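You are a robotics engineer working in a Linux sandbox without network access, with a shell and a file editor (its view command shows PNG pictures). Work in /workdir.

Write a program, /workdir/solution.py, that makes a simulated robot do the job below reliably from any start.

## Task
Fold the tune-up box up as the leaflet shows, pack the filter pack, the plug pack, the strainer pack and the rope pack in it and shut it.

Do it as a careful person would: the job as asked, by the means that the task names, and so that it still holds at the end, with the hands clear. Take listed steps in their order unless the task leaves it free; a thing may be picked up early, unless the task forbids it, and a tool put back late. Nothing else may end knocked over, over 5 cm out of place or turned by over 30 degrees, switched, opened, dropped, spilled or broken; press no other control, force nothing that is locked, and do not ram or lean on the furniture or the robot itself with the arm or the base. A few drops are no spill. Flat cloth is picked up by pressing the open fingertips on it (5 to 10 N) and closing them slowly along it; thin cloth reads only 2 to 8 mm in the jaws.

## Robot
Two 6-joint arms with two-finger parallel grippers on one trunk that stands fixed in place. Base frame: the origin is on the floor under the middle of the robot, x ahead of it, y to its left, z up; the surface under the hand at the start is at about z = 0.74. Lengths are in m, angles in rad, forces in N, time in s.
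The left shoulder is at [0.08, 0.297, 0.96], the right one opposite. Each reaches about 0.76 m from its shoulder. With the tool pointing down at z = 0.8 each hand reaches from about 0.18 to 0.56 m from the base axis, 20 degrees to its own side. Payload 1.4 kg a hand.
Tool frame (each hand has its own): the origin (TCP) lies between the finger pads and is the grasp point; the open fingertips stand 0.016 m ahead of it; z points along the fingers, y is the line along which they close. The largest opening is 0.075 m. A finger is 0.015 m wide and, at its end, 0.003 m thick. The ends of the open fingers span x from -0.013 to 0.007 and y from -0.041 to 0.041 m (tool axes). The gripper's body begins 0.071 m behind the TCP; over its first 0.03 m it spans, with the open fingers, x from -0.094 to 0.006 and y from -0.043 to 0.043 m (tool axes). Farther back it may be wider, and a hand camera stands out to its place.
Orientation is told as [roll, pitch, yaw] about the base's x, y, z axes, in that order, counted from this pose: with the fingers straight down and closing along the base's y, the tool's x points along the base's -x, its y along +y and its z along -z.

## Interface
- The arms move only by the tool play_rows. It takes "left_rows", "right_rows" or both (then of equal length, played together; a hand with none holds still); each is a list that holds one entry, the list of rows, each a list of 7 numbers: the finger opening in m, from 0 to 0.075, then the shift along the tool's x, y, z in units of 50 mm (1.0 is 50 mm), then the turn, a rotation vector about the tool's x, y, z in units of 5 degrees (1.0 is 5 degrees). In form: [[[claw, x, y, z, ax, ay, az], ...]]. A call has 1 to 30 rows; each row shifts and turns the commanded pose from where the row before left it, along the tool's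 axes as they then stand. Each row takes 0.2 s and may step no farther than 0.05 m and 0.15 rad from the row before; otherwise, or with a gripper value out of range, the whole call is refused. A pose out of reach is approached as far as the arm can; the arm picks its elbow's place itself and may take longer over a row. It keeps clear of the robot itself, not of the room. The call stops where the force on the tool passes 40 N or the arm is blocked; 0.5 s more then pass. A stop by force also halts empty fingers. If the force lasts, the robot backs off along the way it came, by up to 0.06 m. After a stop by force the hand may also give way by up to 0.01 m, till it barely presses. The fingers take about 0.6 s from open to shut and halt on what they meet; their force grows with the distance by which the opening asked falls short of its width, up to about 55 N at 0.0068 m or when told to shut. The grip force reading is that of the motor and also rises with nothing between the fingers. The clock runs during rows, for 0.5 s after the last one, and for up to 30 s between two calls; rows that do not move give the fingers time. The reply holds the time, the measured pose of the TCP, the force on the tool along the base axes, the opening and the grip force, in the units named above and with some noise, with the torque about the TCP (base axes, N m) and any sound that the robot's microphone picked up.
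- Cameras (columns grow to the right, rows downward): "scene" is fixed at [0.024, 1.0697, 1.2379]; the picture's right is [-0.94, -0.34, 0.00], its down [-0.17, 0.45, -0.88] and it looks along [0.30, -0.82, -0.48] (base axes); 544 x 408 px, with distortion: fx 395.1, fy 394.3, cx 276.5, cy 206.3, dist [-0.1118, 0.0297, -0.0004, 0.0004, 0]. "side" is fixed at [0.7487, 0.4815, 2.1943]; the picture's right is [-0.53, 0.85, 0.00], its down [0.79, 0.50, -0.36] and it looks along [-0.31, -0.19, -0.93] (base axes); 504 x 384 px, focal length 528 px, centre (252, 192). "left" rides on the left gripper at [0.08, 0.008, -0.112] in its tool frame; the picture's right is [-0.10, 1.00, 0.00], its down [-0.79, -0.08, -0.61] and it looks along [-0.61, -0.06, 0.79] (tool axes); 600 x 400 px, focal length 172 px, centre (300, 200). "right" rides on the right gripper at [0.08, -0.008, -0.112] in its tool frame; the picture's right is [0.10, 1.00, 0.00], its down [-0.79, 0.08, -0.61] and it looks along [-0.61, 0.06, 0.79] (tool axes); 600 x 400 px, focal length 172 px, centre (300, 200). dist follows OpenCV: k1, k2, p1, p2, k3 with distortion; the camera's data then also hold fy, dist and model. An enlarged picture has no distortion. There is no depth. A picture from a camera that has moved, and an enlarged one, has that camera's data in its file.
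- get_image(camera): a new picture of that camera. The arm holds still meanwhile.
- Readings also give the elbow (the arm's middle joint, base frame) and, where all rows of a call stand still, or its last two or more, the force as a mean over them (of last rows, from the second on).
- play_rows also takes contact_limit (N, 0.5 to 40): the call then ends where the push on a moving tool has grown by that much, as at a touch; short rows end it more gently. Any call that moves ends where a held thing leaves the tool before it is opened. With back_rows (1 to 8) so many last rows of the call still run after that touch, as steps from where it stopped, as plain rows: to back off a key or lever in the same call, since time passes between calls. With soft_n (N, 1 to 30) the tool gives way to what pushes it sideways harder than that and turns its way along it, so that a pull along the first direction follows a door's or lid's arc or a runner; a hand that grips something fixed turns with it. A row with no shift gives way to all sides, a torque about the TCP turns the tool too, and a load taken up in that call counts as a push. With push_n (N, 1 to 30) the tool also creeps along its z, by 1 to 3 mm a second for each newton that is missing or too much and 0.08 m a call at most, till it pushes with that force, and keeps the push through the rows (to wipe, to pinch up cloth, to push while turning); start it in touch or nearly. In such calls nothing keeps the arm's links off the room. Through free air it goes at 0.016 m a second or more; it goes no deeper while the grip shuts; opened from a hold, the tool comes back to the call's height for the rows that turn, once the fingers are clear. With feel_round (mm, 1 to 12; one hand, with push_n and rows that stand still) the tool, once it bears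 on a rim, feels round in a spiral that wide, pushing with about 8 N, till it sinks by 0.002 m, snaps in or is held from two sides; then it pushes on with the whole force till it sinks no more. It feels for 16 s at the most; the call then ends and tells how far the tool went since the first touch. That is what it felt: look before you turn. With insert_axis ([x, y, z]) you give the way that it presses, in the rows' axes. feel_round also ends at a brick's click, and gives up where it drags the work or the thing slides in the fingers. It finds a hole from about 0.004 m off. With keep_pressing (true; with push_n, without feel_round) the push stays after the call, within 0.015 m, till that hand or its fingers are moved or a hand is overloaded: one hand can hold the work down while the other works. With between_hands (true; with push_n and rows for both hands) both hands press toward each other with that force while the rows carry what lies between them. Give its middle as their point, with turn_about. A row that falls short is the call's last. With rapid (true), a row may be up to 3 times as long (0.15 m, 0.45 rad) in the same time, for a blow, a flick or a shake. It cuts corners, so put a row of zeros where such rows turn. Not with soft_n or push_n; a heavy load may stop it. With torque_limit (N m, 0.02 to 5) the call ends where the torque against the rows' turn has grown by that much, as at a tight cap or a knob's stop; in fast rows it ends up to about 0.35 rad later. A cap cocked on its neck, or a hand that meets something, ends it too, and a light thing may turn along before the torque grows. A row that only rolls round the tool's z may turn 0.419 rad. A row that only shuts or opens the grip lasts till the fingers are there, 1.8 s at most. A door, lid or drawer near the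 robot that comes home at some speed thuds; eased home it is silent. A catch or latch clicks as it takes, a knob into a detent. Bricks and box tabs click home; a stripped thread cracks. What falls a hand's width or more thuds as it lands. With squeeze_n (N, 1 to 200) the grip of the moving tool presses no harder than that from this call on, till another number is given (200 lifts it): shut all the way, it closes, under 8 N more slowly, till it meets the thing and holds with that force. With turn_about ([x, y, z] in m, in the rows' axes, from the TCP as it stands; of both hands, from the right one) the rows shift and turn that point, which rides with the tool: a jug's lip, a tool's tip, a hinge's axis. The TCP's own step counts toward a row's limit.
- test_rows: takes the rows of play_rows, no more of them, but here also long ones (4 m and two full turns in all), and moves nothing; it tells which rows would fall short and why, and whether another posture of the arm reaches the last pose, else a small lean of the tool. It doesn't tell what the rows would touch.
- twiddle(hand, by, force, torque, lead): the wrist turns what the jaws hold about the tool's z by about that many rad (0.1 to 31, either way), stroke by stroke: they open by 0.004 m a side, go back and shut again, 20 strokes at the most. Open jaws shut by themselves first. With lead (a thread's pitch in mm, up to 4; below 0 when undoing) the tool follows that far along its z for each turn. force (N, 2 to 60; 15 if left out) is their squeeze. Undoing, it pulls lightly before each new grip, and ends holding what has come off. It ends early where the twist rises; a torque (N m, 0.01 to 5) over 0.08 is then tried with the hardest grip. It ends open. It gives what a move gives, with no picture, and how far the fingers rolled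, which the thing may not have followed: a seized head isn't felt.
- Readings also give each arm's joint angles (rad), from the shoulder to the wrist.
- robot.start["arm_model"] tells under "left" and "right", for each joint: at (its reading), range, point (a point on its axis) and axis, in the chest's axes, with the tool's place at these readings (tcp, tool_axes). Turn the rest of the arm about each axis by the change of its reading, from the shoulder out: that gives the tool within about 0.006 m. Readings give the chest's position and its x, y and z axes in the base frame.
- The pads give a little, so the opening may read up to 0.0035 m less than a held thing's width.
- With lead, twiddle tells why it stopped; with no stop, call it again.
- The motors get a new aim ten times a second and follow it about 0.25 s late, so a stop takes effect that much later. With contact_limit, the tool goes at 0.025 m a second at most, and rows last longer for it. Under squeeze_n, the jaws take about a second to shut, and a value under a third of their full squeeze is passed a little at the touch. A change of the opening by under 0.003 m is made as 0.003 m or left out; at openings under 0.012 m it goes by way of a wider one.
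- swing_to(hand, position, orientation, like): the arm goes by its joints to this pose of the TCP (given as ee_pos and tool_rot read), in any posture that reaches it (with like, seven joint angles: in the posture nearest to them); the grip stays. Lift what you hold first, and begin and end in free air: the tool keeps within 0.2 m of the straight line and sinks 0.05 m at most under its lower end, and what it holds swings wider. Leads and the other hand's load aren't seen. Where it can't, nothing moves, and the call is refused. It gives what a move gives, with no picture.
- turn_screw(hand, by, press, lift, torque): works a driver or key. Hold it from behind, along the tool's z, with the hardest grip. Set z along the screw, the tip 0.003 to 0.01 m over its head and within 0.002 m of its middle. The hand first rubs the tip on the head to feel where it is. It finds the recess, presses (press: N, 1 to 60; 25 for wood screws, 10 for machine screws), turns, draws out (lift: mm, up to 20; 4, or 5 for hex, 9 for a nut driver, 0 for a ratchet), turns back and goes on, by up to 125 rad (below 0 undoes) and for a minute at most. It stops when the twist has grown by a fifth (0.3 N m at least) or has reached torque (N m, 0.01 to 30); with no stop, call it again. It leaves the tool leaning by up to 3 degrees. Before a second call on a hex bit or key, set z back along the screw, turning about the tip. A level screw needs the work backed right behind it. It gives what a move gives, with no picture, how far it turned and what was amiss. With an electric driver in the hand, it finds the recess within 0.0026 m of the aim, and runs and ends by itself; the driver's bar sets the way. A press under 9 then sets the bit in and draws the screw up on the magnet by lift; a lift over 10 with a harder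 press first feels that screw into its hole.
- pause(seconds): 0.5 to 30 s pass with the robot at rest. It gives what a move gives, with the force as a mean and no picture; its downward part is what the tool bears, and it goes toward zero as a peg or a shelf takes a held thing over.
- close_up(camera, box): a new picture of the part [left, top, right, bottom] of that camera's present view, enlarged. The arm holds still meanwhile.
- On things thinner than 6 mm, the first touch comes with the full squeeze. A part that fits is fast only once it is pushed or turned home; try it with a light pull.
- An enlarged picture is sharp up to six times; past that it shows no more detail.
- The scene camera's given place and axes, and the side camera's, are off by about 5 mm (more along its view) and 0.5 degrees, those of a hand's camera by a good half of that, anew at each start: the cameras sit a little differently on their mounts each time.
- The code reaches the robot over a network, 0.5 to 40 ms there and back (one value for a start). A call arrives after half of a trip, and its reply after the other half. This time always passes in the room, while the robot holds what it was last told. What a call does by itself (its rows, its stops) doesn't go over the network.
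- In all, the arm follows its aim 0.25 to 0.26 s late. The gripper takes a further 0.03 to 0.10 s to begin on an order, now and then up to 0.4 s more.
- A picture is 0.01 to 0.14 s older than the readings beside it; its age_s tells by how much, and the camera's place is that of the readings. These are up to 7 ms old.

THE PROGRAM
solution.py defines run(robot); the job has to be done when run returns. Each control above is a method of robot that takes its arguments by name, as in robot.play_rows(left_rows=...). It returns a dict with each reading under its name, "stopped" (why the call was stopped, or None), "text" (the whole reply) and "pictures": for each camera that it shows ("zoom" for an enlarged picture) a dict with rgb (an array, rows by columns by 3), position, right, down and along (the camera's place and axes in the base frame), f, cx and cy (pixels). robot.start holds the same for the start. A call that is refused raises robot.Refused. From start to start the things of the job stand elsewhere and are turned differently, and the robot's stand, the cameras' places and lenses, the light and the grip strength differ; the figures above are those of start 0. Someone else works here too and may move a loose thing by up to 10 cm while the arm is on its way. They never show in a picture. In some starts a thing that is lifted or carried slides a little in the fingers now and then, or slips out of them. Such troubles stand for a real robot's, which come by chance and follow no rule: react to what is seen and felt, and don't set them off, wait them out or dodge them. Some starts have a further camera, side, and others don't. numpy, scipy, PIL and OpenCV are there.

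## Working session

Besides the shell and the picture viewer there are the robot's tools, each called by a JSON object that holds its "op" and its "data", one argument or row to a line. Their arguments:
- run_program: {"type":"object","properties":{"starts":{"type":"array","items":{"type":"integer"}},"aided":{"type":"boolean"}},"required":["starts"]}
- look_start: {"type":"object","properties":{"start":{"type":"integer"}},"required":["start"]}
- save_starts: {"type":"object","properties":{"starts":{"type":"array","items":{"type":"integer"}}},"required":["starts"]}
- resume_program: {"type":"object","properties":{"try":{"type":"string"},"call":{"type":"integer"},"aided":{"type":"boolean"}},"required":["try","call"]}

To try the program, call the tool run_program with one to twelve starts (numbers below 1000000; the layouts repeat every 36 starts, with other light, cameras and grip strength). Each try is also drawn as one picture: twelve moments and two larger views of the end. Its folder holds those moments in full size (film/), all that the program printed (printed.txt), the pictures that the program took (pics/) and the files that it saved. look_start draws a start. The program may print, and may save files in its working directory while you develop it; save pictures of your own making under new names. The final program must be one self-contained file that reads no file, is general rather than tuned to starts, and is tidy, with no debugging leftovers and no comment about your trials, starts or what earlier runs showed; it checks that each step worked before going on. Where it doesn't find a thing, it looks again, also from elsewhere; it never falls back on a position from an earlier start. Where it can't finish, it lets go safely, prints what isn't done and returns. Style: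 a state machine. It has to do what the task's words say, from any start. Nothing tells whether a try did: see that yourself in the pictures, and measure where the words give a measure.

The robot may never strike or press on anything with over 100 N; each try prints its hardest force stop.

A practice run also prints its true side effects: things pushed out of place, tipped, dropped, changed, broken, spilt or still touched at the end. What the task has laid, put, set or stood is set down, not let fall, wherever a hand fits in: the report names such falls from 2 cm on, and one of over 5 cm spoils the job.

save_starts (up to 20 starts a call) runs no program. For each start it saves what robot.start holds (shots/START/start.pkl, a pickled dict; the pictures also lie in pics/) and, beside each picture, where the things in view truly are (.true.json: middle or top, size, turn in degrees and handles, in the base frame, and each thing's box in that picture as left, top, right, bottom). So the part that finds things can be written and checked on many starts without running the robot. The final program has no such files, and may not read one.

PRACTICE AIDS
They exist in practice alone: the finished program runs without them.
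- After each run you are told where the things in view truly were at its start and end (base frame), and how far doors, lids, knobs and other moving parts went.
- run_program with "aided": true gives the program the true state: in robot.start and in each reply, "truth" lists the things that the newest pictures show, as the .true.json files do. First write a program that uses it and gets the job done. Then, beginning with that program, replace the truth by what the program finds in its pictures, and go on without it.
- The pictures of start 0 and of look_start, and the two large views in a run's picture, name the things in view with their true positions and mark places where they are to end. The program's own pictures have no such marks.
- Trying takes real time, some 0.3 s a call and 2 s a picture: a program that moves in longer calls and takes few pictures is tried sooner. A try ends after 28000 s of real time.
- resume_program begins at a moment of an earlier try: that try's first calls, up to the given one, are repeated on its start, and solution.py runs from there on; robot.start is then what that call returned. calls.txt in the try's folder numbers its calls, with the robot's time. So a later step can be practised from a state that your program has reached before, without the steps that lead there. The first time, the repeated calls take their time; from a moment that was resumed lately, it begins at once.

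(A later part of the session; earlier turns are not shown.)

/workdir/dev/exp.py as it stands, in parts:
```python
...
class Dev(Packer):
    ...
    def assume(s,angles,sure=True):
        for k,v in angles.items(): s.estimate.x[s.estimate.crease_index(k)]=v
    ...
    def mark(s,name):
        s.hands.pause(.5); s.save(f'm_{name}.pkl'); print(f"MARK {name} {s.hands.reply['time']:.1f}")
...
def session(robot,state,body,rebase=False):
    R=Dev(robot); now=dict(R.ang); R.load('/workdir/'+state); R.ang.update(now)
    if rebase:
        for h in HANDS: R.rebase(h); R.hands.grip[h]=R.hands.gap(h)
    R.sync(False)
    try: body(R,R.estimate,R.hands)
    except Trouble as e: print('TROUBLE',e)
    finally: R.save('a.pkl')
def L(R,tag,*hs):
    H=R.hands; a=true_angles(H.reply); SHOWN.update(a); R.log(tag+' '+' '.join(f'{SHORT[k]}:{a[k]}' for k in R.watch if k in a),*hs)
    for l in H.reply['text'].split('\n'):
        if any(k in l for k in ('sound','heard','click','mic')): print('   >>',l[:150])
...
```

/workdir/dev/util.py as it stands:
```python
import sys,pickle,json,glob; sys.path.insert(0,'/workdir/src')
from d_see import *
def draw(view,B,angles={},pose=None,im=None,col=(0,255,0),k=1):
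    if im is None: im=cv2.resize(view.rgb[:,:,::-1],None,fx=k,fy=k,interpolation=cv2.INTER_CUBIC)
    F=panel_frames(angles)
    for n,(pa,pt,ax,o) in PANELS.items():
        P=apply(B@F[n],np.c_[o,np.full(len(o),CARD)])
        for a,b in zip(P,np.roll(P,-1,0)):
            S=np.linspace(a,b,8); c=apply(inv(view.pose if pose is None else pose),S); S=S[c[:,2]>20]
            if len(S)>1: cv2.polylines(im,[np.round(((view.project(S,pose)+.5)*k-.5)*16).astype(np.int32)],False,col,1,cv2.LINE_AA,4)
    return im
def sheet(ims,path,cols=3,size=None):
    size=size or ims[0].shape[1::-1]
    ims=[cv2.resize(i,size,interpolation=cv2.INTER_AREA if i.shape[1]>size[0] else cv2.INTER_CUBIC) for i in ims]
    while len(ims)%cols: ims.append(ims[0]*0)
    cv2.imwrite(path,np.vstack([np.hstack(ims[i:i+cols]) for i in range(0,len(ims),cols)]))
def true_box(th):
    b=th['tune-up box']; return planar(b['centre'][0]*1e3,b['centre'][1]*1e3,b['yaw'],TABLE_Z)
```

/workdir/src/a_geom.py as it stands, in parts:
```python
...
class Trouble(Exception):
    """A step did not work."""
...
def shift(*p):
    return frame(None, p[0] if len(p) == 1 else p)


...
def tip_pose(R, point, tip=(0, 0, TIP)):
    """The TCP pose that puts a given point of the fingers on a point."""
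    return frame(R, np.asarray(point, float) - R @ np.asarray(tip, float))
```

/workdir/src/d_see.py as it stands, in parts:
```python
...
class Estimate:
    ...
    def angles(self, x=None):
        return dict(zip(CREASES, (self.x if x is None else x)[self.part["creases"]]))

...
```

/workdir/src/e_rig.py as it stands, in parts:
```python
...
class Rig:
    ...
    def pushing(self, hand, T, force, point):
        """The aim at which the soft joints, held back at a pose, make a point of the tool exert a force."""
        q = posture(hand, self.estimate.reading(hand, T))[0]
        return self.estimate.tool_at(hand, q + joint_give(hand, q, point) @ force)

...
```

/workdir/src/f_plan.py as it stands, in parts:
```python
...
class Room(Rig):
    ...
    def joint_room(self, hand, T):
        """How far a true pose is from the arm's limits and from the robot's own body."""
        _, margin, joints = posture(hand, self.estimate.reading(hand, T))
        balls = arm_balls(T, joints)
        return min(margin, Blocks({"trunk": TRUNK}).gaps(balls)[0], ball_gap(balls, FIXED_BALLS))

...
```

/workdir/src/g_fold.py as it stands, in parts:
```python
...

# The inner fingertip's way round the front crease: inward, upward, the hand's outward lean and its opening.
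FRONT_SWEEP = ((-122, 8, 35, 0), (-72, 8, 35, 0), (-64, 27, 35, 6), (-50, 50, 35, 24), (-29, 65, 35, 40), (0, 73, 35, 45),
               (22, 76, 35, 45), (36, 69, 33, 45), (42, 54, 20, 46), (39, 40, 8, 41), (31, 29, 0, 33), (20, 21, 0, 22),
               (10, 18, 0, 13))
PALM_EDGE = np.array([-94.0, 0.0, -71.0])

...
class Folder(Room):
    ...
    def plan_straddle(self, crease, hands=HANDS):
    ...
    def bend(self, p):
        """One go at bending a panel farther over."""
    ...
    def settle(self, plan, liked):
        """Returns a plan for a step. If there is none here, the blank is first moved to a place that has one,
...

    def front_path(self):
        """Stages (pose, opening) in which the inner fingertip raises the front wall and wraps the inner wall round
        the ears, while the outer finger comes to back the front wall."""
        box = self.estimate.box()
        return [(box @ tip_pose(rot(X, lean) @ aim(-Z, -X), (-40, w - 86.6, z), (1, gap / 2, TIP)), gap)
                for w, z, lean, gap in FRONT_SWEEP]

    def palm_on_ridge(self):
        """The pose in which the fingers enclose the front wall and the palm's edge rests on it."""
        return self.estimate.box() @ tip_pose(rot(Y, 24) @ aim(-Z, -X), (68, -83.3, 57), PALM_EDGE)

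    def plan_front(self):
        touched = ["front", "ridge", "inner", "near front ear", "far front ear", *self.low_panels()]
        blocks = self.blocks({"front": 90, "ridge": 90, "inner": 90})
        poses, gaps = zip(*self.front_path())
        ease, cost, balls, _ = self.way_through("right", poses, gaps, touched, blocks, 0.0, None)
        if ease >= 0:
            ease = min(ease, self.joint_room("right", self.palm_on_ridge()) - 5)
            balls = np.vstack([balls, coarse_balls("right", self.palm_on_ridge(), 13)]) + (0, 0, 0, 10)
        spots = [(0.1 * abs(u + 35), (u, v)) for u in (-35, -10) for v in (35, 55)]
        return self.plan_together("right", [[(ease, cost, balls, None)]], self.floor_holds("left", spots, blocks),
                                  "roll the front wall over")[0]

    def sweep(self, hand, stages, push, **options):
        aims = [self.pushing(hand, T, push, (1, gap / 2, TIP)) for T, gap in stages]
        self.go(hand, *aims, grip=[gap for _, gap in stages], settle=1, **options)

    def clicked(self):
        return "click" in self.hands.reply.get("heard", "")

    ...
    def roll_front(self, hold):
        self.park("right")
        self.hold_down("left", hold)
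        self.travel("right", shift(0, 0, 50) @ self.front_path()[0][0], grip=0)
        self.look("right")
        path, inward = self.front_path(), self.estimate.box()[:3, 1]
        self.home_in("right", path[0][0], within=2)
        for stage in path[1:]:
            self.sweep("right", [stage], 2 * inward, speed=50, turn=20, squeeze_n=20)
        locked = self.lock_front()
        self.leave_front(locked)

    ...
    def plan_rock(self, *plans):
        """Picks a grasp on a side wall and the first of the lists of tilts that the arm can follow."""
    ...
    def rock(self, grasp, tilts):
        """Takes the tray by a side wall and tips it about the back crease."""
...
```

View /workdir/runs/085_start21/film.png

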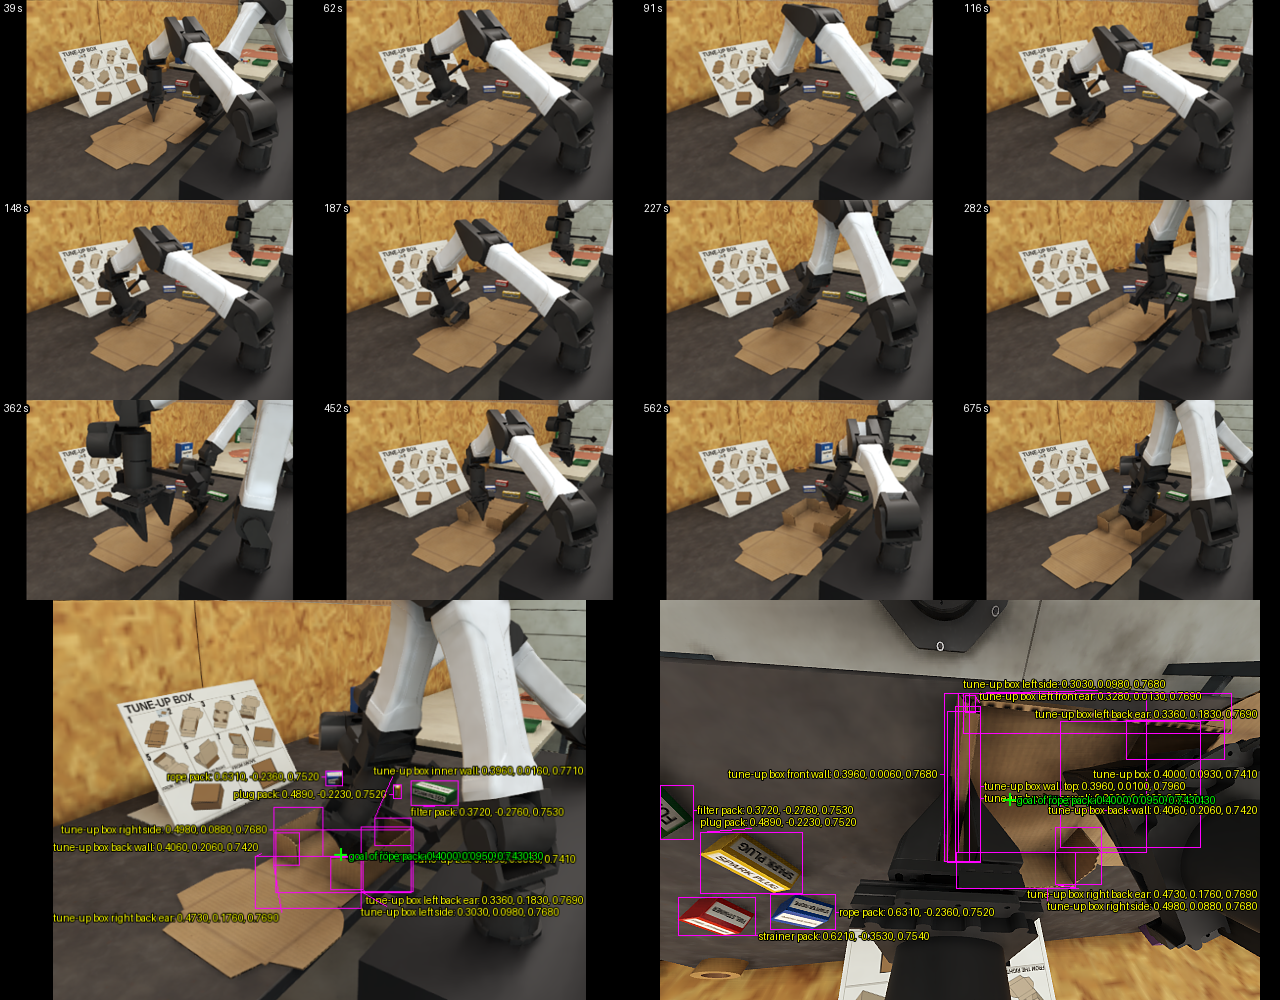

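```bash
cd /workdir; cp runs/085_start21/m_ridge.pkl dev/r85.pkl; cp solution.py dev/chain.py; cat > solution.py <<'E'
import sys; sys.path.insert(0,'/workdir/dev')
from exp import *
def run(robot): session(robot,'dev/r85.pkl',go)
def go(R,E,H):
    R.watch=('front','ridge','inner'); sw=R.sweep
    def sweep(*a,**k): sw(*a,**k); R.L('s','right','left')
    R.sweep=sweep; R.lock_front=lambda:1/0
    try: R.roll_front(R.plan_front())
    except ZeroDivisionError: pass
E
python3 dev/mock.py | tail -2 | cut -c1-150
```

```text
16s s   | r -38,-76,19 F=0,0,0 g=13.0/0N | l -35,35,3 F=0,0,0 g=3.0/0N
calls 16
```

{"op": "resume_program", "data": {
  "try": "085_start21",
  "call": 399,
  "aided": true
}}

```text
start 21: the program ran to its end; ended at 667 s after 20 calls; force stops 0; side effects: kit box is still touched; kit box front is still touched; kit box inner is still touched; picture: runs/086_start21/film.png
truly, at the start (base frame, m): tune-up box middle [0.462, 0.039, 0.741], turned -1.0 degrees; filter pack middle [0.372, -0.276, 0.753], turned 173.0 degrees; tune-up box inside top [0.462, 0.041, 0.743], turned -1.0 degrees; plug pack middle [0.489, -0.223, 0.752], turned 16.0 degrees; strainer pack middle [0.621, -0.353, 0.754], turned 8.0 degrees; rope pack middle [0.631, -0.236, 0.752], turned -141.0 degrees; tune-up box left side middle [0.339, 0.042, 0.741], turned to 0.0 degrees (shut 90.0, open 0.0); tune-up box left front ear middle [0.337, -0.071, 0.741], turned to -0.0 degrees (shut 90.0, open 0.0); tune-up box left back ear middle [0.341, 0.154, 0.741], turned to 0.0 degrees (shut 90.0, open 0.0); tune-up box front wall middle [0.46, -0.074, 0.741], turned to -0.0 degrees (shut 90.0, open 0.0); tune-up box back wall middle [0.464,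 0.153, 0.741], turned to -0.0 degrees (shut 90.0, open 0.0); tune-up box wall top middle [0.459, -0.104, 0.741], turned to -0.0 degrees (shut 90.0, open 0.0); tune-up box left lid wing middle [0.354, 0.266, 0.741], turned to 0.0 degrees (shut 90.0, open 0.0); tune-up box inner wall middle [0.459, -0.133, 0.741], turned to -0.0 degrees (shut 90.0, open 0.0); tune-up box lid middle [0.466, 0.261, 0.741], turned to 0.0 degrees (shut 90.0, open 0.0); tune-up box right side middle [0.585, 0.037, 0.741], turned to 0.0 degrees (shut 90.0, open 0.0)
truly, at the end (base frame, m): tune-up box middle [0.399, 0.092, 0.741], turned -2.0 degrees; filter pack middle [0.372, -0.276, 0.753], turned 173.0 degrees; tune-up box inside top [0.399, 0.094, 0.743], turned -2.0 degrees; plug pack middle [0.489, -0.223, 0.752], turned 16.0 degrees; strainer pack middle [0.621, -0.353, 0.754], turned 8.0 degrees; rope pack middle [0.631, -0.236, 0.752], turned -141.0 degrees; tune-up box wall top middle [0.396, 0.01, 0.797], turned to 49.9 degrees (shut 90.0, open 0.0); tune-up box inner wall middle [0.397, 0.038, 0.795], turned to 47.2 degrees (shut 90.0, open 0.0); tune-up box left front ear middle [0.324, 0.025, 0.77], turned to 116.2 degrees (shut 90.0, open 0.0); tune-up box front wall middle [0.396, 0.007, 0.768], turned to 91.5 degrees (shut 90.0, open 0.0); tune-up box left back ear middle [0.334, 0.182, 0.77], turned to 83.2 degrees (shut 90.0, open 0.0); tune-up box left side middle [0.301, 0.097, 0.768], turned to 85.8 degrees (shut 90.0, open 0.0); tune-up box back wall middle [0.404, 0.206, 0.742], turned to 0.0 degrees (shut 90.0, open 0.0); tune-up box right front ear middle [0.467, 0.015, 0.771], turned to 106.6 degrees (shut 90.0, open 0.0); tune-up box right back ear middle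 [0.473, 0.175, 0.771], turned to 84.4 degrees (shut 90.0, open 0.0); tune-up box right side middle [0.498, 0.088, 0.768], turned to 84.6 degrees (shut 90.0, open 0.0)
truly, parts that move: tune-up box left side turns from 90 (shut) to 0 (open) degrees: 0 at the start, 0 to 135 on the way, 85.8 at the end; tune-up box left front ear turns from 90 (shut) to 0 (open) degrees: -0 at the start, -0.9 to 131.8 on the way, 116.2 at the end; tune-up box left back ear turns from 90 (shut) to 0 (open) degrees: 0 at the start, -0.9 to 142 on the way, 83.2 at the end; tune-up box front wall turns from 90 (shut) to 0 (open) degrees: -0 at the start, -0.5 to 91.8 on the way, 91.5 at the end; tune-up box back wall turns from 90 (shut) to 0 (open) degrees: -0 at the start, -0.1 to 0.1 on the way, 0 at the end; tune-up box wall top turns from 90 (shut) to 0 (open) degrees: -0 at the start, -0 to 61.9 on the way, 49.9 at the end; tune-up box left lid wing turns from 90 (shut) to 0 (open) degrees: 0 at the start, 0 to 0 on the way, 0 at the end; tune-up box inner wall turns from 90 (shut) to 0 (open) degrees: -0 at the start, -0.4 to 47.2 on the way, 47.2 at the end
654s s F:-0.0 R:7.6 I:5.2  box=398,85,-2 | r -42,-181,1 F=0,-20,12 g=0.0/40N | l -39,47,3 F=-2,2,19 g=0.0/40N
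655s s F:-0.0 R:16.1 I:11.5  box=399,90,-2 | r -42,-175,14 F=0,-12,4 g=5.3/0N | l -39,50,3 F=-3,2,21 g=0.0/41N
656s s F:7.9 R:33.5 I:21.8  box=399,93,-2 | r -41,-153,40 F=1,-5,0 g=23.8/0N | l -39,51,3 F=-3,3,23 g=0.0/40N
657s s F:19.2 R:47.5 I:22.4  box=399,93,-2 | r -40,-137,50 F=-1,-4,-1 g=39.9/0N | l -39,51,3 F=-2,2,22 g=0.0/40N
659s s F:39.1 R:60.4 I:21.8  box=399,93,-2 | r -41,-106,61 F=-2,-3,2 g=45.8/0N | l -39,51,3 F=-3,2,22 g=0.0/40N
660s s F:58.2 R:59.0 I:19.2  box=399,92,-2 | r -41,-83,66 F=-2,-3,2 g=45.8/0N | l -39,51,3 F=-2,4,23 g=0.0/40N
661s s F:70.4 R:61.9 I:19.2  box=399,92,-2 | r -41,-65,62 F=-2,-2,4 g=45.8/0N | l -39,51,3 F=-2,3,22 g=0.0/40N
663s s F:85.2 R:61.8 I:19.3  box=399,92,-2 | r -42,-52,58 F=-2,-2,6 g=45.8/1N | l -39,51,3 F=-2,3,22 g=0.0/40N
664s s F:91.8 R:61.0 I:25.7  box=399,92,-2 | r -44,-46,52 F=-1,-2,13 g=40.9/2N | l -39,51,3 F=-2,3,22 g=0.0/41N
666s s F:91.8 R:51.8 I:42.4  box=399,92,-2 | r -46,-49,49 F=0,-1,25 g=36.4/14N | l -39,51,3 F=-2,2,20 g=0.0/40N
666s s F:91.6 R:51.0 I:44.6  box=399,92,-2 | r -48,-53,43 F=0,0,28 g=35.3/17N | l -39,51,3 F=-3,4,20 g=0.0/40N
668s s F:91.5 R:49.9 I:47.2  box=399,92,-2 | r -47,-54,41 F=0,-1,29 g=35.3/16N | l -39,51,3 F=-2,2,21 g=0.0/40N
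```

```bash
cd /workdir; python3 - <<'E'
s=open('src/g_fold.py').read()
s=s.replace('''FRONT_SWEEP = ((-122, 8, 35, 0), (-72, 8, 35, 0), (-64, 27, 35, 6), (-50, 50, 35, 24), (-29, 65, 35, 40), (0, 73, 35, 45),
               (22, 76, 35, 45), (36, 69, 33, 45), (42, 54, 20, 46), (39, 40, 8, 41), (31, 29, 0, 33), (20, 21, 0, 22),
               (10, 18, 0, 13))''','''FRONT_SWEEP = ((-124, 4, 35, 0), (-107, 4, 35, 0), (-97, 20, 35, 0), (-72, 12, 35, 0), (-64, 27, 35, 6), (-50, 50, 35, 24),
               (-29, 65, 35, 40), (0, 73, 35, 45), (22, 76, 35, 45), (36, 69, 33, 45), (42, 54, 20, 46), (39, 40, 8, 41),
               (31, 29, 0, 33), (20, 21, 0, 22), (10, 18, 0, 13))''')
s=s.replace("            ease = min(ease, self.joint_room(\"right\", self.palm_on_ridge()) - 5)","            ease = min(ease, self.joint_room(\"right\", shift(0, 10, -10) @ self.palm_on_ridge()) - 5 - self.fussiness)")
open('src/g_fold.py','w').write(s)
E
cat > solution.py <<'E'
import sys; sys.path.insert(0,'/workdir/dev')
from exp import *
def run(robot): session(robot,'dev/r85.pkl',go)
def go(R,E,H):
    R.watch=('front','ridge','inner'); sw=R.sweep
    mock=getattr(H.robot,'mock',0) is True
    def sweep(*a,**k): sw(*a,**k); R.L('s','right')
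    R.sweep=sweep; HOME=[(400,50,0)]
    def fold(c,least,liked,hands=HANDS):
        for i in range(9):
            a=E.angles(); 
            if a[c]+a['inner']*(c=='ridge')>=least: return
            p=R.settle(lambda:R.plan_straddle(c,hands),liked)
            if mock: R.assume({c:least+5})
            else: R.bend(p)
        raise Trouble(c)
    note=R.note; R.note=lambda t,*h:None if t.startswith(('held','peak')) else note(t,*h)
    R.roll_front(R.settle(R.plan_front,HOME)); mock and R.assume({'front':90,'ridge':80,'inner':99}); R.mark('front')
    if E.angles()['front']<85: return
    R.rock(*R.settle(lambda:R.plan_rock((93,43),(88,41)),[(380,25,0)])); mock and R.assume({'back':43}); R.mark('up')
    fold('far wing',82,HOME); fold('flap',44,HOME); R.mark('flap'); fold('near wing',82,[(360,0,0),(460,-25,20)]); R.mark('wings')
E
python3 dev/mock.py | tail -2 | cut -c1-150
```

```text
MARK wings 59.0
calls 59
```

{"op": "resume_program", "data": {
  "try": "085_start21",
  "call": 399,
  "aided": true
}}

```text
start 21: the program ran to its end; ended at 673 s after 25 calls; force stops 1, the hardest at 52 N; side effects: kit box is still touched; kit box front is still touched; kit box inner is still touched; picture: runs/087_start21/film.png
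truly, at the start (base frame, m): tune-up box middle [0.462, 0.039, 0.741], turned -1.0 degrees; filter pack middle [0.372, -0.276, 0.753], turned 173.0 degrees; tune-up box inside top [0.462, 0.041, 0.743], turned -1.0 degrees; plug pack middle [0.489, -0.223, 0.752], turned 16.0 degrees; strainer pack middle [0.621, -0.353, 0.754], turned 8.0 degrees; rope pack middle [0.631, -0.236, 0.752], turned -141.0 degrees; tune-up box left side middle [0.339, 0.042, 0.741], turned to 0.0 degrees (shut 90.0, open 0.0); tune-up box left front ear middle [0.337, -0.071, 0.741], turned to -0.0 degrees (shut 90.0, open 0.0); tune-up box left back ear middle [0.341, 0.154, 0.741], turned to 0.0 degrees (shut 90.0, open 0.0); tune-up box front wall middle [0.46, -0.074, 0.741], turned to -0.0 degrees (shut 90.0, open 0.0); tune-up box back wall middle [0.464, 0.153, 0.741], turned to -0.0 degrees (shut 90.0, open 0.0); tune-up box wall top middle [0.459, -0.104, 0.741], turned to -0.0 degrees (shut 90.0, open 0.0); tune-up box left lid wing middle [0.354, 0.266, 0.741], turned to 0.0 degrees (shut 90.0, open 0.0); tune-up box inner wall middle [0.459, -0.133, 0.741], turned to -0.0 degrees (shut 90.0, open 0.0); tune-up box lid middle [0.466, 0.261, 0.741], turned to 0.0 degrees (shut 90.0, open 0.0); tune-up box right side middle [0.585, 0.037, 0.741], turned to 0.0 degrees (shut 90.0, open 0.0)
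truly, at the end (base frame, m): tune-up box middle [0.404, 0.087, 0.743], turned 1.0 degrees; filter pack middle [0.372, -0.276, 0.753], turned 173.0 degrees; tune-up box inside top [0.404, 0.089, 0.744], turned 1.0 degrees; plug pack middle [0.489, -0.223, 0.752], turned 16.0 degrees; strainer pack middle [0.621, -0.353, 0.754], turned 8.0 degrees; rope pack middle [0.631, -0.236, 0.752], turned -141.0 degrees; tune-up box wall top middle [0.405, 0.004, 0.794], turned to 139.5 degrees (shut 90.0, open 0.0); tune-up box front wall middle [0.405, 0.001, 0.77], turned to 91.0 degrees (shut 90.0, open 0.0); tune-up box inner wall middle [0.405, 0.02, 0.769], turned to 6.7 degrees (shut 90.0, open 0.0); tune-up box left back ear middle [0.319, 0.172, 0.779], turned to 83.3 degrees (shut 90.0, open 0.0); tune-up box left side middle [0.295, 0.085, 0.766], turned to 62.3 degrees (shut 90.0, open 0.0); tune-up box left front ear middle [0.302, 0.031, 0.77], turned to 167.1 degrees (shut 90.0, open 0.0); tune-up box back wall middle [0.402, 0.2, 0.741], turned to 0.7 degrees (shut 90.0, open 0.0); tune-up box right back ear middle [0.484, 0.175, 0.778], turned to 84.4 degrees (shut 90.0, open 0.0); tune-up box right front ear middle [0.507, 0.035, 0.77], turned to 167.4 degrees (shut 90.0, open 0.0); tune-up box right side middle [0.512, 0.089, 0.766], turned to 63.3 degrees (shut 90.0, open 0.0)
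truly, parts that move: tune-up box left side turns from 90 (shut) to 0 (open) degrees: 0 at the start, 0 to 80.2 on the way, 62.3 at the end; tune-up box left front ear turns from 90 (shut) to 0 (open) degrees: -0 at the start, -0 to 171.7 on the way, 167.1 at the end; tune-up box left back ear turns from 90 (shut) to 0 (open) degrees: 0 at the start, 0 to 83.3 on the way, 83.3 at the end; tune-up box front wall turns from 90 (shut) to 0 (open) degrees: -0 at the start, -0.1 to 109.3 on the way, 91 at the end; tune-up box back wall turns from 90 (shut) to 0 (open) degrees: -0 at the start, -0 to 0.7 on the way, 0.7 at the end; tune-up box wall top turns from 90 (shut) to 0 (open) degrees: -0 at the start, -0 to 139.5 on the way, 139.5 at the end; tune-up box left lid wing turns from 90 (shut) to 0 (open) degrees: 0 at the start, 0 to 0 on the way, 0 at the end; tune-up box inner wall turns from 90 (shut) to 0 (open) degrees: -0 at the start, -0 to 19.7 on the way, 6.7 at the end
653s s F:-0.0 R:12.1 I:7.6  box=398,74,-1 | r -39,-192,5 F=-1,-2,2 g=0.0/40N
654s s F:0.2 R:19.0 I:12.6  box=398,74,-1 | r -39,-186,18 F=2,-5,0 g=0.0/40N
655s s F:3.4 R:27.7 I:18.8  box=398,77,-1 | r -40,-164,10 F=0,-4,2 g=0.0/39N
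656s s F:12.4 R:29.5 I:19.7  box=398,77,-1 | r -40,-155,24 F=1,-3,-1 g=5.9/0N
658s s F:30.3 R:24.6 I:15.0  box=398,77,-1 | r -39,-149,41 F=0,-2,-3 g=23.8/0N
659s s F:49.8 R:24.0 I:13.9  box=398,77,-1 | r -40,-136,51 F=0,-4,1 g=39.9/0N
660s s F:78.0 R:20.9 I:12.4  box=398,77,-1 | r -40,-106,61 F=-1,-2,0 g=45.5/0N
661s s F:92.0 R:21.4 I:12.0  box=398,77,-1 | r -41,-86,63 F=-1,-4,0 g=45.5/0N
662s s F:97.1 R:34.1 I:17.2  box=398,77,-1 | r -42,-75,57 F=-1,-7,4 g=45.5/0N
664s s F:104.4 R:47.3 I:17.6  box=398,77,-1 | r -44,-69,52 F=-1,-7,8 g=45.5/0N
665s s F:107.6 R:68.9 I:16.6  box=398,77,-1 | r -45,-66,46 F=0,-4,8 g=42.3/0N
666s s F:109.3 R:87.9 I:16.7  box=398,77,-1 | r -44,-60,36 F=-3,-2,8 g=34.3/1N
668s s F:107.8 R:111.1 I:15.7  box=398,77,-1 | r -44,-63,31 F=2,1,14 g=23.4/7N
668s s F:105.1 R:117.8 I:12.1  box=398,77,-1 | r -44,-66,31 F=2,2,17 g=21.3/16N
669s shut R=122 I=8 box=398,77,-1 | r -44,-67,31 F=1,1,18 g=20.6/22N
   !! stopped in row 10 (right hand): the force on the tool passed its limit at 52 N (the readin []
TROUBLE the arm was stopped: stopped in row 10 (right hand): the force on the tool passed its limit at 52 N (the readings are from after the stop); the commanded pose is now the measured one
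```

```bash
cd /workdir; grep -l "click" runs/*/printed.txt; for r in $(grep -l "click" runs/*/printed.txt | tail -2); do echo $r; cut -c1-130 $r | head -40; done
```

```text
runs/060_start21/printed.txt
runs/062_start21/printed.txt
runs/060_start21/printed.txt
2029s start F:89.9 R:71.4 I:108.8 nS:88.4 fS:88.4  box=400,72,-1 z742 tilt1 | l -79,-76,49 F=2,0,21 g=0.0/37N | r -8,-85,17 F=0,1,
2030s open F:89.5 R:81.7 I:97.5 nS:88.8 fS:88.8  box=400,72,-1 | r -8,-86,17 F=-0,1,-0 g=12.9/0N heard=click, click
   >> heard: click, click
2033s squeeze 30 F:89.6 R:83.0 I:97.5 nS:88.7 fS:88.9  box=397,72,-1 | r -10,-87,17 F=-1,1,0 g=8.8/31N
2034s open F:89.5 R:81.5 I:97.7 nS:88.5 fS:88.9  box=393,72,-1 z756 tilt9 | r -9,-86,17 F=0,1,1 g=12.9/0N
2036s squeeze 50 F:89.6 R:81.7 I:98.8 nS:88.6 fS:88.9  box=393,72,-1 z756 tilt9 | r -9,-86,17 F=-3,-1,0 g=8.8/52N
2037s open F:89.5 R:80.2 I:98.9 nS:88.6 fS:88.9  box=393,72,-1 z756 tilt9 | r -9,-86,17 F=0,1,1 g=12.6/0N
2040s squeeze 50 F:89.6 R:80.4 I:100.1 nS:88.6 fS:88.9  box=392,72,-1 z756 tilt9 | r -9,-86,17 F=-2,-0,-0 g=8.8/52N
2041s open F:89.6 R:78.9 I:100.2 nS:88.5 fS:88.9  box=392,72,-1 z757 tilt9 | r -9,-86,18 F=-2,-1,2 g=12.6/0N
   !! out of reach
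2044s off F:89.6 R:78.9 I:100.2 nS:88.5 fS:88.8  box=367,79,-5 | r -9,-87,18 F=-0,-2,1 g=69.6/0N
runs/062_start21/printed.txt
best roll the front wall over: 1.2
1976s hold R=14 nS=81 nFE=80 nBE=86 fS=78 fFE=88 fBE=81 box=400,65,-1 | l -39,37,2 F=-1,-0,19 g=0.0/36N
  look r 0.88 d= [1.3 3.3 3. ] err [-1.1 -3.7  0.5]
1987s sweep (0, 73) F:72.0 R:33.3 I:31.0 nS:78.6 nFE:84.9  box=400,65,-1 | r -41,-105,60 F=-1,-2,2 g=45.1/0N
1988s sweep (22, 76) F:85.9 R:31.2 I:29.7 nS:78.4 nFE:88.6  box=400,65,-1 | r -42,-83,63 F=-3,-4,2 g=45.1/0N
1990s sweep (36, 69) F:91.6 R:29.8 I:41.1 nS:78.5 nFE:96.3  box=400,65,-1 | r -42,-71,59 F=-2,-6,6 g=45.1/0N
1991s sweep (42, 54) F:91.3 R:25.4 I:65.1 nS:79.2 nFE:94.8  box=400,65,-1 | r -45,-64,53 F=2,-4,8 g=45.1/0N
1992s sweep (39, 40) F:91.0 R:21.5 I:79.7 nS:80.0 nFE:93.3  box=400,65,-1 | r -46,-67,49 F=1,-7,17 g=42.0/0N
1994s sweep (31, 29) F:90.7 R:17.6 I:92.8 nS:80.8 nFE:91.9  box=400,65,-1 | r -48,-68,45 F=1,-5,22 g=35.0/13N
1995s sweep (20, 21) F:90.5 R:19.4 I:101.1 nS:82.0 nFE:91.5  box=400,65,-1 | r -48,-70,38 F=1,-4,28 g=32.5/19N
1997s sweep (10, 18) F:89.0 R:25.6 I:105.4 nS:83.2 nFE:89.4  box=400,65,-1 | r -48,-72,34 F=0,-3,26 g=29.7/16N
1998s shut F:89.1 R:29.4 I:108.5 nS:84.1 nFE:89.5  box=400,65,-1 | r -47,-73,33 F=2,-1,23 g=26.6/20N
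2002s pitched F:90.5 R:47.8 I:121.2 nS:87.4 nFE:90.0  box=402,68,0 | r -52,-80,25 F=2,-3,5 g=14.0/6N
2003s down 0 F:90.4 R:48.9 I:121.7 nS:87.5 nFE:89.9  box=402,68,0 | r -53,-81,22 F=3,-1,7 g=13.6/5N
2004s down 4 F:90.5 R:49.6 I:121.3 nS:87.6 nFE:90.0  box=402,68,0 | r -54,-81,20 F=-4,-7,12 g=13.6/4N
2005s down 8 F:90.5 R:50.1 I:120.9 nS:87.6 nFE:90.0  box=402,68,0 | r -54,-81,19 F=-4,-7,16 g=13.6/4N
2006s press F:90.3 R:50.8 I:120.4 nS:87.6 nFE:89.8  box=402,68,0 | r -55,-82,17 F=4,0,20 g=13.6/5N
2007s shut F:90.5 R:57.1 I:122.1 nS:87.7 nFE:90.0  box=402,68,0 | r -55,-84,17 F=6,2,19 g=8.8/30N
2008s open F:90.4 R:60.0 I:114.2 nS:87.9 nFE:90.1  box=402,68,0 | r -56,-83,17 F=2,-1,19 g=12.6/2N
2009s press F:90.1 R:66.8 I:107.6 nS:88.2 nFE:89.7  box=402,68,0 | r -56,-83,14 F=1,1,23 g=12.9/2N
2010s shut F:89.9 R:70.3 I:109.8 nS:88.4 nFE:89.6  box=402,68,0 | r -57,-85,14 F=7,3,23 g=8.8/34N
2011s open F:89.7 R:81.2 I:98.0 nS:88.8 nFE:89.6  box=402,68,0 | r -56,-86,13 F=4,1,22 g=12.9/0N heard=click, click
   >> heard: click, click
TROUBLE a pose is out of the arm's reach
```

```bash
cd /workdir; python3 - <<'E'
s=open('src/g_fold.py').read()
a=s.index('FRONT_SWEEP = '); b=s.index('PALM_EDGE =')
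s=s[:a]+'''FRONT_SWEEP = ((-124, 4, 35, 0), (-107, 3, 35, 0), (-100, 17, 35, 0), (-88, 35, 35, 0), (-72, 53, 35, 10), (-46, 72, 35, 30),
               (-6, 81, 35, 45), (25, 71, 35, 48), (40, 55, 22, 47), (39, 40, 8, 43), (31, 29, 0, 34), (20, 21, 0, 22),
               (10, 18, 0, 13))
'''+s[b:]
open('src/g_fold.py','w').write(s)
E
python3 dev/mock.py | tail -2 | cut -c1-150
```

```text
MARK wings 57.0
calls 57
```

{"op": "resume_program", "data": {
  "try": "085_start21",
  "call": 399,
  "aided": true
}}

```text
start 21: the program ran to its end; ended at 668 s after 20 calls; force stops 1, the hardest at 41 N; side effects: kit box is still touched; kit box front is still touched; kit box inner is still touched; picture: runs/088_start21/film.png
truly, at the start (base frame, m): tune-up box middle [0.462, 0.039, 0.741], turned -1.0 degrees; filter pack middle [0.372, -0.276, 0.753], turned 173.0 degrees; tune-up box inside top [0.462, 0.041, 0.743], turned -1.0 degrees; plug pack middle [0.489, -0.223, 0.752], turned 16.0 degrees; strainer pack middle [0.621, -0.353, 0.754], turned 8.0 degrees; rope pack middle [0.631, -0.236, 0.752], turned -141.0 degrees; tune-up box left side middle [0.339, 0.042, 0.741], turned to 0.0 degrees (shut 90.0, open 0.0); tune-up box left front ear middle [0.337, -0.071, 0.741], turned to -0.0 degrees (shut 90.0, open 0.0); tune-up box left back ear middle [0.341, 0.154, 0.741], turned to 0.0 degrees (shut 90.0, open 0.0); tune-up box front wall middle [0.46, -0.074, 0.741], turned to -0.0 degrees (shut 90.0, open 0.0); tune-up box back wall middle [0.464, 0.153, 0.741], turned to -0.0 degrees (shut 90.0, open 0.0); tune-up box wall top middle [0.459, -0.104, 0.741], turned to -0.0 degrees (shut 90.0, open 0.0); tune-up box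 left lid wing middle [0.354, 0.266, 0.741], turned to 0.0 degrees (shut 90.0, open 0.0); tune-up box inner wall middle [0.459, -0.133, 0.741], turned to -0.0 degrees (shut 90.0, open 0.0); tune-up box lid middle [0.466, 0.261, 0.741], turned to 0.0 degrees (shut 90.0, open 0.0); tune-up box right side middle [0.585, 0.037, 0.741], turned to 0.0 degrees (shut 90.0, open 0.0)
truly, at the end (base frame, m): tune-up box middle [0.398, 0.074, 0.741], turned -1.0 degrees; filter pack middle [0.372, -0.276, 0.753], turned 173.0 degrees; tune-up box inside top [0.398, 0.076, 0.743], turned -1.0 degrees; plug pack middle [0.489, -0.223, 0.752], turned 16.0 degrees; strainer pack middle [0.621, -0.353, 0.754], turned 8.0 degrees; rope pack middle [0.631, -0.236, 0.752], turned -141.0 degrees; tune-up box wall top middle [0.396, -0.008, 0.797], turned to 45.0 degrees (shut 90.0, open 0.0); tune-up box inner wall middle [0.397, 0.02, 0.796], turned to 51.3 degrees (shut 90.0, open 0.0); tune-up box left front ear middle [0.325, -0.001, 0.771], turned to 102.4 degrees (shut 90.0, open 0.0); tune-up box front wall middle [0.396, -0.011, 0.768], turned to 91.6 degrees (shut 90.0, open 0.0); tune-up box left back ear middle [0.329, 0.163, 0.771], turned to 83.3 degrees (shut 90.0, open 0.0); tune-up box left side middle [0.298, 0.077, 0.768], turned to 83.1 degrees (shut 90.0, open 0.0); tune-up box back wall middle [0.401, 0.188, 0.741], turned to 0.0 degrees (shut 90.0, open 0.0); tune-up box right front ear middle [0.467, -0.004, 0.771], turned to 102.4 degrees (shut 90.0, open 0.0); tune-up box right back ear middle [0.47, 0.159, 0.771], turned to 84.5 degrees (shut 90.0, open 0.0); tune-up box right side middle [0.497, 0.072, 0.768], turned to 83.2 degrees (shut 90.0, open 0.0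)
truly, parts that move: tune-up box left side turns from 90 (shut) to 0 (open) degrees: 0 at the start, 0 to 83.1 on the way, 83.1 at the end; tune-up box left front ear turns from 90 (shut) to 0 (open) degrees: -0 at the start, -0 to 111.7 on the way, 102.4 at the end; tune-up box left back ear turns from 90 (shut) to 0 (open) degrees: 0 at the start, 0 to 83.3 on the way, 83.3 at the end; tune-up box front wall turns from 90 (shut) to 0 (open) degrees: -0 at the start, -0.1 to 93.3 on the way, 91.6 at the end; tune-up box back wall turns from 90 (shut) to 0 (open) degrees: -0 at the start, -0 to -0 on the way, 0 at the end; tune-up box wall top turns from 90 (shut) to 0 (open) degrees: -0 at the start, -0 to 52.6 on the way, 45 at the end; tune-up box left lid wing turns from 90 (shut) to 0 (open) degrees: 0 at the start, 0 to 0 on the way, 0 at the end; tune-up box inner wall turns from 90 (shut) to 0 (open) degrees: -0 at the start, -0 to 55.2 on the way, 51.3 at the end
653s s F:-0.0 R:12.1 I:7.6  box=398,74,-1 | r -39,-192,5 F=-1,-3,2 g=0.0/40N
654s s F:0.8 R:17.3 I:11.3  box=398,74,-1 | r -39,-188,16 F=1,-4,0 g=0.0/40N
655s s F:4.8 R:24.2 I:16.1  box=398,74,-1 | r -39,-178,34 F=1,-4,0 g=0.0/40N
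656s s F:11.1 R:32.8 I:21.2  box=398,74,-1 | r -39,-165,49 F=2,-2,-1 g=9.8/0N
658s s F:23.9 R:44.9 I:22.5  box=398,74,-1 | r -39,-149,61 F=1,-4,0 g=29.4/0N
659s s F:55.2 R:49.6 I:20.6  box=398,74,-1 | r -40,-110,71 F=-2,-3,3 g=44.4/0N
661s s F:78.8 R:52.6 I:20.4  box=398,74,-1 | r -41,-76,64 F=-2,-3,4 g=47.9/1N
662s s F:92.0 R:49.5 I:29.4  box=398,74,-1 | r -43,-63,55 F=-2,-7,9 g=47.6/0N
664s s F:93.3 R:44.5 I:43.2  box=398,74,-1 | r -46,-63,52 F=0,-8,20 g=44.4/0N
665s s F:93.0 R:38.1 I:54.1  box=398,74,-1 | r -49,-65,50 F=4,-5,29 g=37.8/20N
666s s F:92.6 R:38.3 I:55.2  box=398,74,-1 | r -50,-69,45 F=1,-5,34 g=35.3/18N
   !! stopped in row 2 (right hand): the force on the tool passed its limit at 41 N (the reading []
TROUBLE the arm was stopped: stopped in row 2 (right hand): the force on the tool passed its limit at 41 N (the readings are from after the stop); the commanded pose is now the measured one
```

```bash
cd /workdir; python3 - <<'E'
s=open('src/g_fold.py').read()
a=s.index('# The inner fingertip\'s way round'); b=s.index('PALM_EDGE =')
s=s[:a]+'''# The inner fingertip's way round the front crease: its place and its push (inward, upward), the hand's outward
# lean and its opening. The front wall stays short of upright, or it would wedge between the side walls.
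FRONT_SWEEP = ((-124, 4, 0, 0, 35, 0), (-107, 3, 2, 0, 35, 0), (-100, 18, 2, 0, 35, 0), (-88, 38, 2, 0, 35, 0),
               (-72, 58, 2, 0, 35, 10), (-42, 79, 2, 0, 35, 30), (-9, 88, 2, -1, 35, 48), (18, 86, 1.5, -2, 35, 52),
               (34, 72, 0.5, -4, 28, 52), (37, 55, -1, -5, 18, 50), (32, 37, -3, -5, 8, 43), (23, 24, -3, -3, 0, 32),
               (12, 18, -2, -1, 0, 19))
'''+s[b:]
a=s.index('    def front_path(self):'); b=s.index('    def palm_on_ridge(self):')
s=s[:a]+'''    def front_path(self):
        """Stages (pose, opening, push) in which the inner fingertip raises the front wall and wraps the inner wall
        round the ears, while the outer finger comes to back the front wall."""
        box = self.estimate.box()
        return [(box @ tip_pose(rot(X, lean) @ aim(-Z, -X), (-40, w - 86.6, z), (1, gap / 2, TIP)), gap, box[:3, 1:3] @ push)
                for w, z, *push, lean, gap in FRONT_SWEEP]

'''+s[b:]
s=s.replace("poses, gaps = zip(*self.front_path())","poses, gaps, _ = zip(*self.front_path())")
a=s.index('    def sweep(self'); b=s.index('    def clicked(self):')
s=s[:a]+'''    def sweep(self, T, gap, push):
        self.go("right", self.pushing("right", T, push, (1, gap / 2, TIP)), grip=gap, settle=1, speed=50, turn=20, squeeze_n=20)

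'''+s[b:]
s=s.replace('''        path, inward = self.front_path(), self.estimate.box()[:3, 1]
''','''        path = self.front_path()
''').replace('self.sweep("right", [stage], 2 * inward, speed=50, turn=20, squeeze_n=20)','self.sweep(*stage)')
open('src/g_fold.py','w').write(s)
E
sed -i "s/R.watch=('front','ridge','inner');/R.watch=('front','ridge','inner','near side','near front ear');/" solution.py
python3 dev/mock.py | tail -2 | cut -c1-150
```

```text
MARK wings 57.0
calls 57
```

{"op": "resume_program", "data": {
  "try": "085_start21",
  "call": 399,
  "aided": true
}}

```text
start 21: the program ran to its end; ended at 677 s after 29 calls; force stops 1, the hardest at 41 N; side effects: kit box is still touched; kit box front is still touched; kit box inner is still touched; kit box roll is still touched; picture: runs/089_start21/film.png
truly, at the start (base frame, m): tune-up box middle [0.462, 0.039, 0.741], turned -1.0 degrees; filter pack middle [0.372, -0.276, 0.753], turned 173.0 degrees; tune-up box inside top [0.462, 0.041, 0.743], turned -1.0 degrees; plug pack middle [0.489, -0.223, 0.752], turned 16.0 degrees; strainer pack middle [0.621, -0.353, 0.754], turned 8.0 degrees; rope pack middle [0.631, -0.236, 0.752], turned -141.0 degrees; tune-up box left side middle [0.339, 0.042, 0.741], turned to 0.0 degrees (shut 90.0, open 0.0); tune-up box left front ear middle [0.337, -0.071, 0.741], turned to -0.0 degrees (shut 90.0, open 0.0); tune-up box left back ear middle [0.341, 0.154, 0.741], turned to 0.0 degrees (shut 90.0, open 0.0); tune-up box front wall middle [0.46, -0.074, 0.741], turned to -0.0 degrees (shut 90.0, open 0.0); tune-up box back wall middle [0.464, 0.153, 0.741], turned to -0.0 degrees (shut 90.0, open 0.0); tune-up box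 wall top middle [0.459, -0.104, 0.741], turned to -0.0 degrees (shut 90.0, open 0.0); tune-up box left lid wing middle [0.354, 0.266, 0.741], turned to 0.0 degrees (shut 90.0, open 0.0); tune-up box inner wall middle [0.459, -0.133, 0.741], turned to -0.0 degrees (shut 90.0, open 0.0); tune-up box lid middle [0.466, 0.261, 0.741], turned to 0.0 degrees (shut 90.0, open 0.0); tune-up box right side middle [0.585, 0.037, 0.741], turned to 0.0 degrees (shut 90.0, open 0.0)
truly, at the end (base frame, m): tune-up box middle [0.405, 0.082, 0.741], turned 0.0 degrees; filter pack middle [0.372, -0.276, 0.753], turned 173.0 degrees; tune-up box inside top [0.405, 0.084, 0.743], turned 0.0 degrees; plug pack middle [0.489, -0.223, 0.752], turned 16.0 degrees; strainer pack middle [0.621, -0.353, 0.754], turned 8.0 degrees; rope pack middle [0.631, -0.236, 0.752], turned -141.0 degrees; tune-up box inner wall middle [0.404, 0.004, 0.772], turned to 114.2 degrees (shut 90.0, open 0.0); tune-up box front wall middle [0.404, -0.005, 0.768], turned to 89.9 degrees (shut 90.0, open 0.0); tune-up box wall top middle [0.404, -0.002, 0.796], turned to 58.6 degrees (shut 90.0, open 0.0); tune-up box left front ear middle [0.336, -0.001, 0.769], turned to 89.6 degrees (shut 90.0, open 0.0); tune-up box left back ear middle [0.337, 0.169, 0.769], turned to 83.3 degrees (shut 90.0, open 0.0); tune-up box left side middle [0.307, 0.083, 0.768], turned to 87.8 degrees (shut 90.0, open 0.0); tune-up box back wall middle [0.405, 0.195, 0.742], turned to 0.0 degrees (shut 90.0, open 0.0); tune-up box right front ear middle [0.472, -0.002, 0.769], turned to 89.7 degrees (shut 90.0, open 0.0); tune-up box right back ear middle [0.474, 0.168, 0.769], turned to 84.4 degrees (shut 90.0, open 0.0);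 tune-up box right side middle [0.502, 0.081, 0.768], turned to 87.8 degrees (shut 90.0, open 0.0)
truly, parts that move: tune-up box left side turns from 90 (shut) to 0 (open) degrees: 0 at the start, 0 to 88 on the way, 87.8 at the end; tune-up box left front ear turns from 90 (shut) to 0 (open) degrees: -0 at the start, -0 to 102.8 on the way, 89.6 at the end; tune-up box left back ear turns from 90 (shut) to 0 (open) degrees: 0 at the start, 0 to 83.3 on the way, 83.3 at the end; tune-up box front wall turns from 90 (shut) to 0 (open) degrees: -0 at the start, -0.1 to 92.4 on the way, 89.9 at the end; tune-up box back wall turns from 90 (shut) to 0 (open) degrees: -0 at the start, -0 to -0 on the way, 0 at the end; tune-up box wall top turns from 90 (shut) to 0 (open) degrees: -0 at the start, -0 to 62.5 on the way, 58.6 at the end; tune-up box left lid wing turns from 90 (shut) to 0 (open) degrees: 0 at the start, 0 to 0 on the way, 0 at the end; tune-up box inner wall turns from 90 (shut) to 0 (open) degrees: -0 at the start, -0 to 121.8 on the way, 114.2 at the end
653s s F:-0.0 R:12.0 I:7.3 nS:80.2 nFE:77.3  box=398,74,-1 | r -39,-192,4 F=2,-1,1 g=0.0/40N
654s s F:1.7 R:17.0 I:11.0 nS:80.2 nFE:77.3  box=398,74,-1 | r -39,-187,17 F=2,-3,-1 g=0.0/40N
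655s s F:7.0 R:23.6 I:15.6 nS:80.2 nFE:77.3  box=398,74,-1 | r -39,-176,36 F=0,-3,-1 g=0.0/40N
657s s F:15.9 R:29.2 I:19.3 nS:80.2 nFE:77.3  box=398,74,-1 | r -39,-165,53 F=-1,-1,-3 g=9.8/0N
658s s F:32.7 R:39.0 I:21.3 nS:80.2 nFE:77.3  box=398,74,-1 | r -39,-143,68 F=1,-4,1 g=29.7/0N
659s s F:63.1 R:32.3 I:17.2 nS:77.3 nFE:81.8  box=398,74,-1 | r -40,-116,74 F=-1,-3,2 g=47.6/0N
660s s F:82.0 R:31.8 I:16.8 nS:76.4 nFE:87.3  box=398,74,-1 | r -41,-89,72 F=-1,-3,3 g=51.4/0N
662s s F:91.8 R:39.4 I:20.8 nS:77.7 nFE:100.9  box=398,74,-1 | r -41,-74,63 F=-4,-2,6 g=51.8/1N
663s s F:92.4 R:34.7 I:51.2 nS:79.7 nFE:102.8  box=398,74,-1 | r -44,-72,52 F=2,-2,11 g=51.8/0N
664s s F:91.9 R:29.5 I:66.1 nS:81.0 nFE:101.2  box=398,74,-1 | r -48,-74,48 F=3,-2,24 g=44.1/0N
665s s F:91.4 R:22.6 I:79.8 nS:81.7 nFE:98.8  box=398,74,-1 | r -50,-74,43 F=1,0,28 g=32.9/2N
666s s F:88.9 R:30.2 I:104.9 nS:83.9 nFE:89.4  box=398,74,-1 | r -48,-78,34 F=2,2,24 g=25.9/19N
667s shut I=109 box=398,74,-1 | r -48,-78,33 F=1,2,22 g=23.8/20N
672s down 0 R=48 I=122 nS=88 fS=88 box=399,77,0 | r -49,-81,20 F=-6,-7,8 g=14.0/6N
673s down 4  box=399,77,0 | r -50,-81,19 F=7,2,12 g=13.6/5N
674s down 8  box=399,77,0 | r -50,-81,18 F=4,-1,14 g=13.6/4N
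675s work F=90 R=56 I=116 box=400,78,0 | r -48,-81,15 F=-17,-13,24 g=13.6/6N
   !! stopped in row 1 (right hand): the force on the tool passed its limit at 41 N (the reading []
676s work R=62 box=405,83,0 | r -42,-79,15 F=-2,-2,4 g=8.8/30N
677s work R=59 I=114 box=405,82,0 | r -42,-78,16 F=0,-1,6 g=13.6/4N
TROUBLE a pose is out of the arm's reach
```

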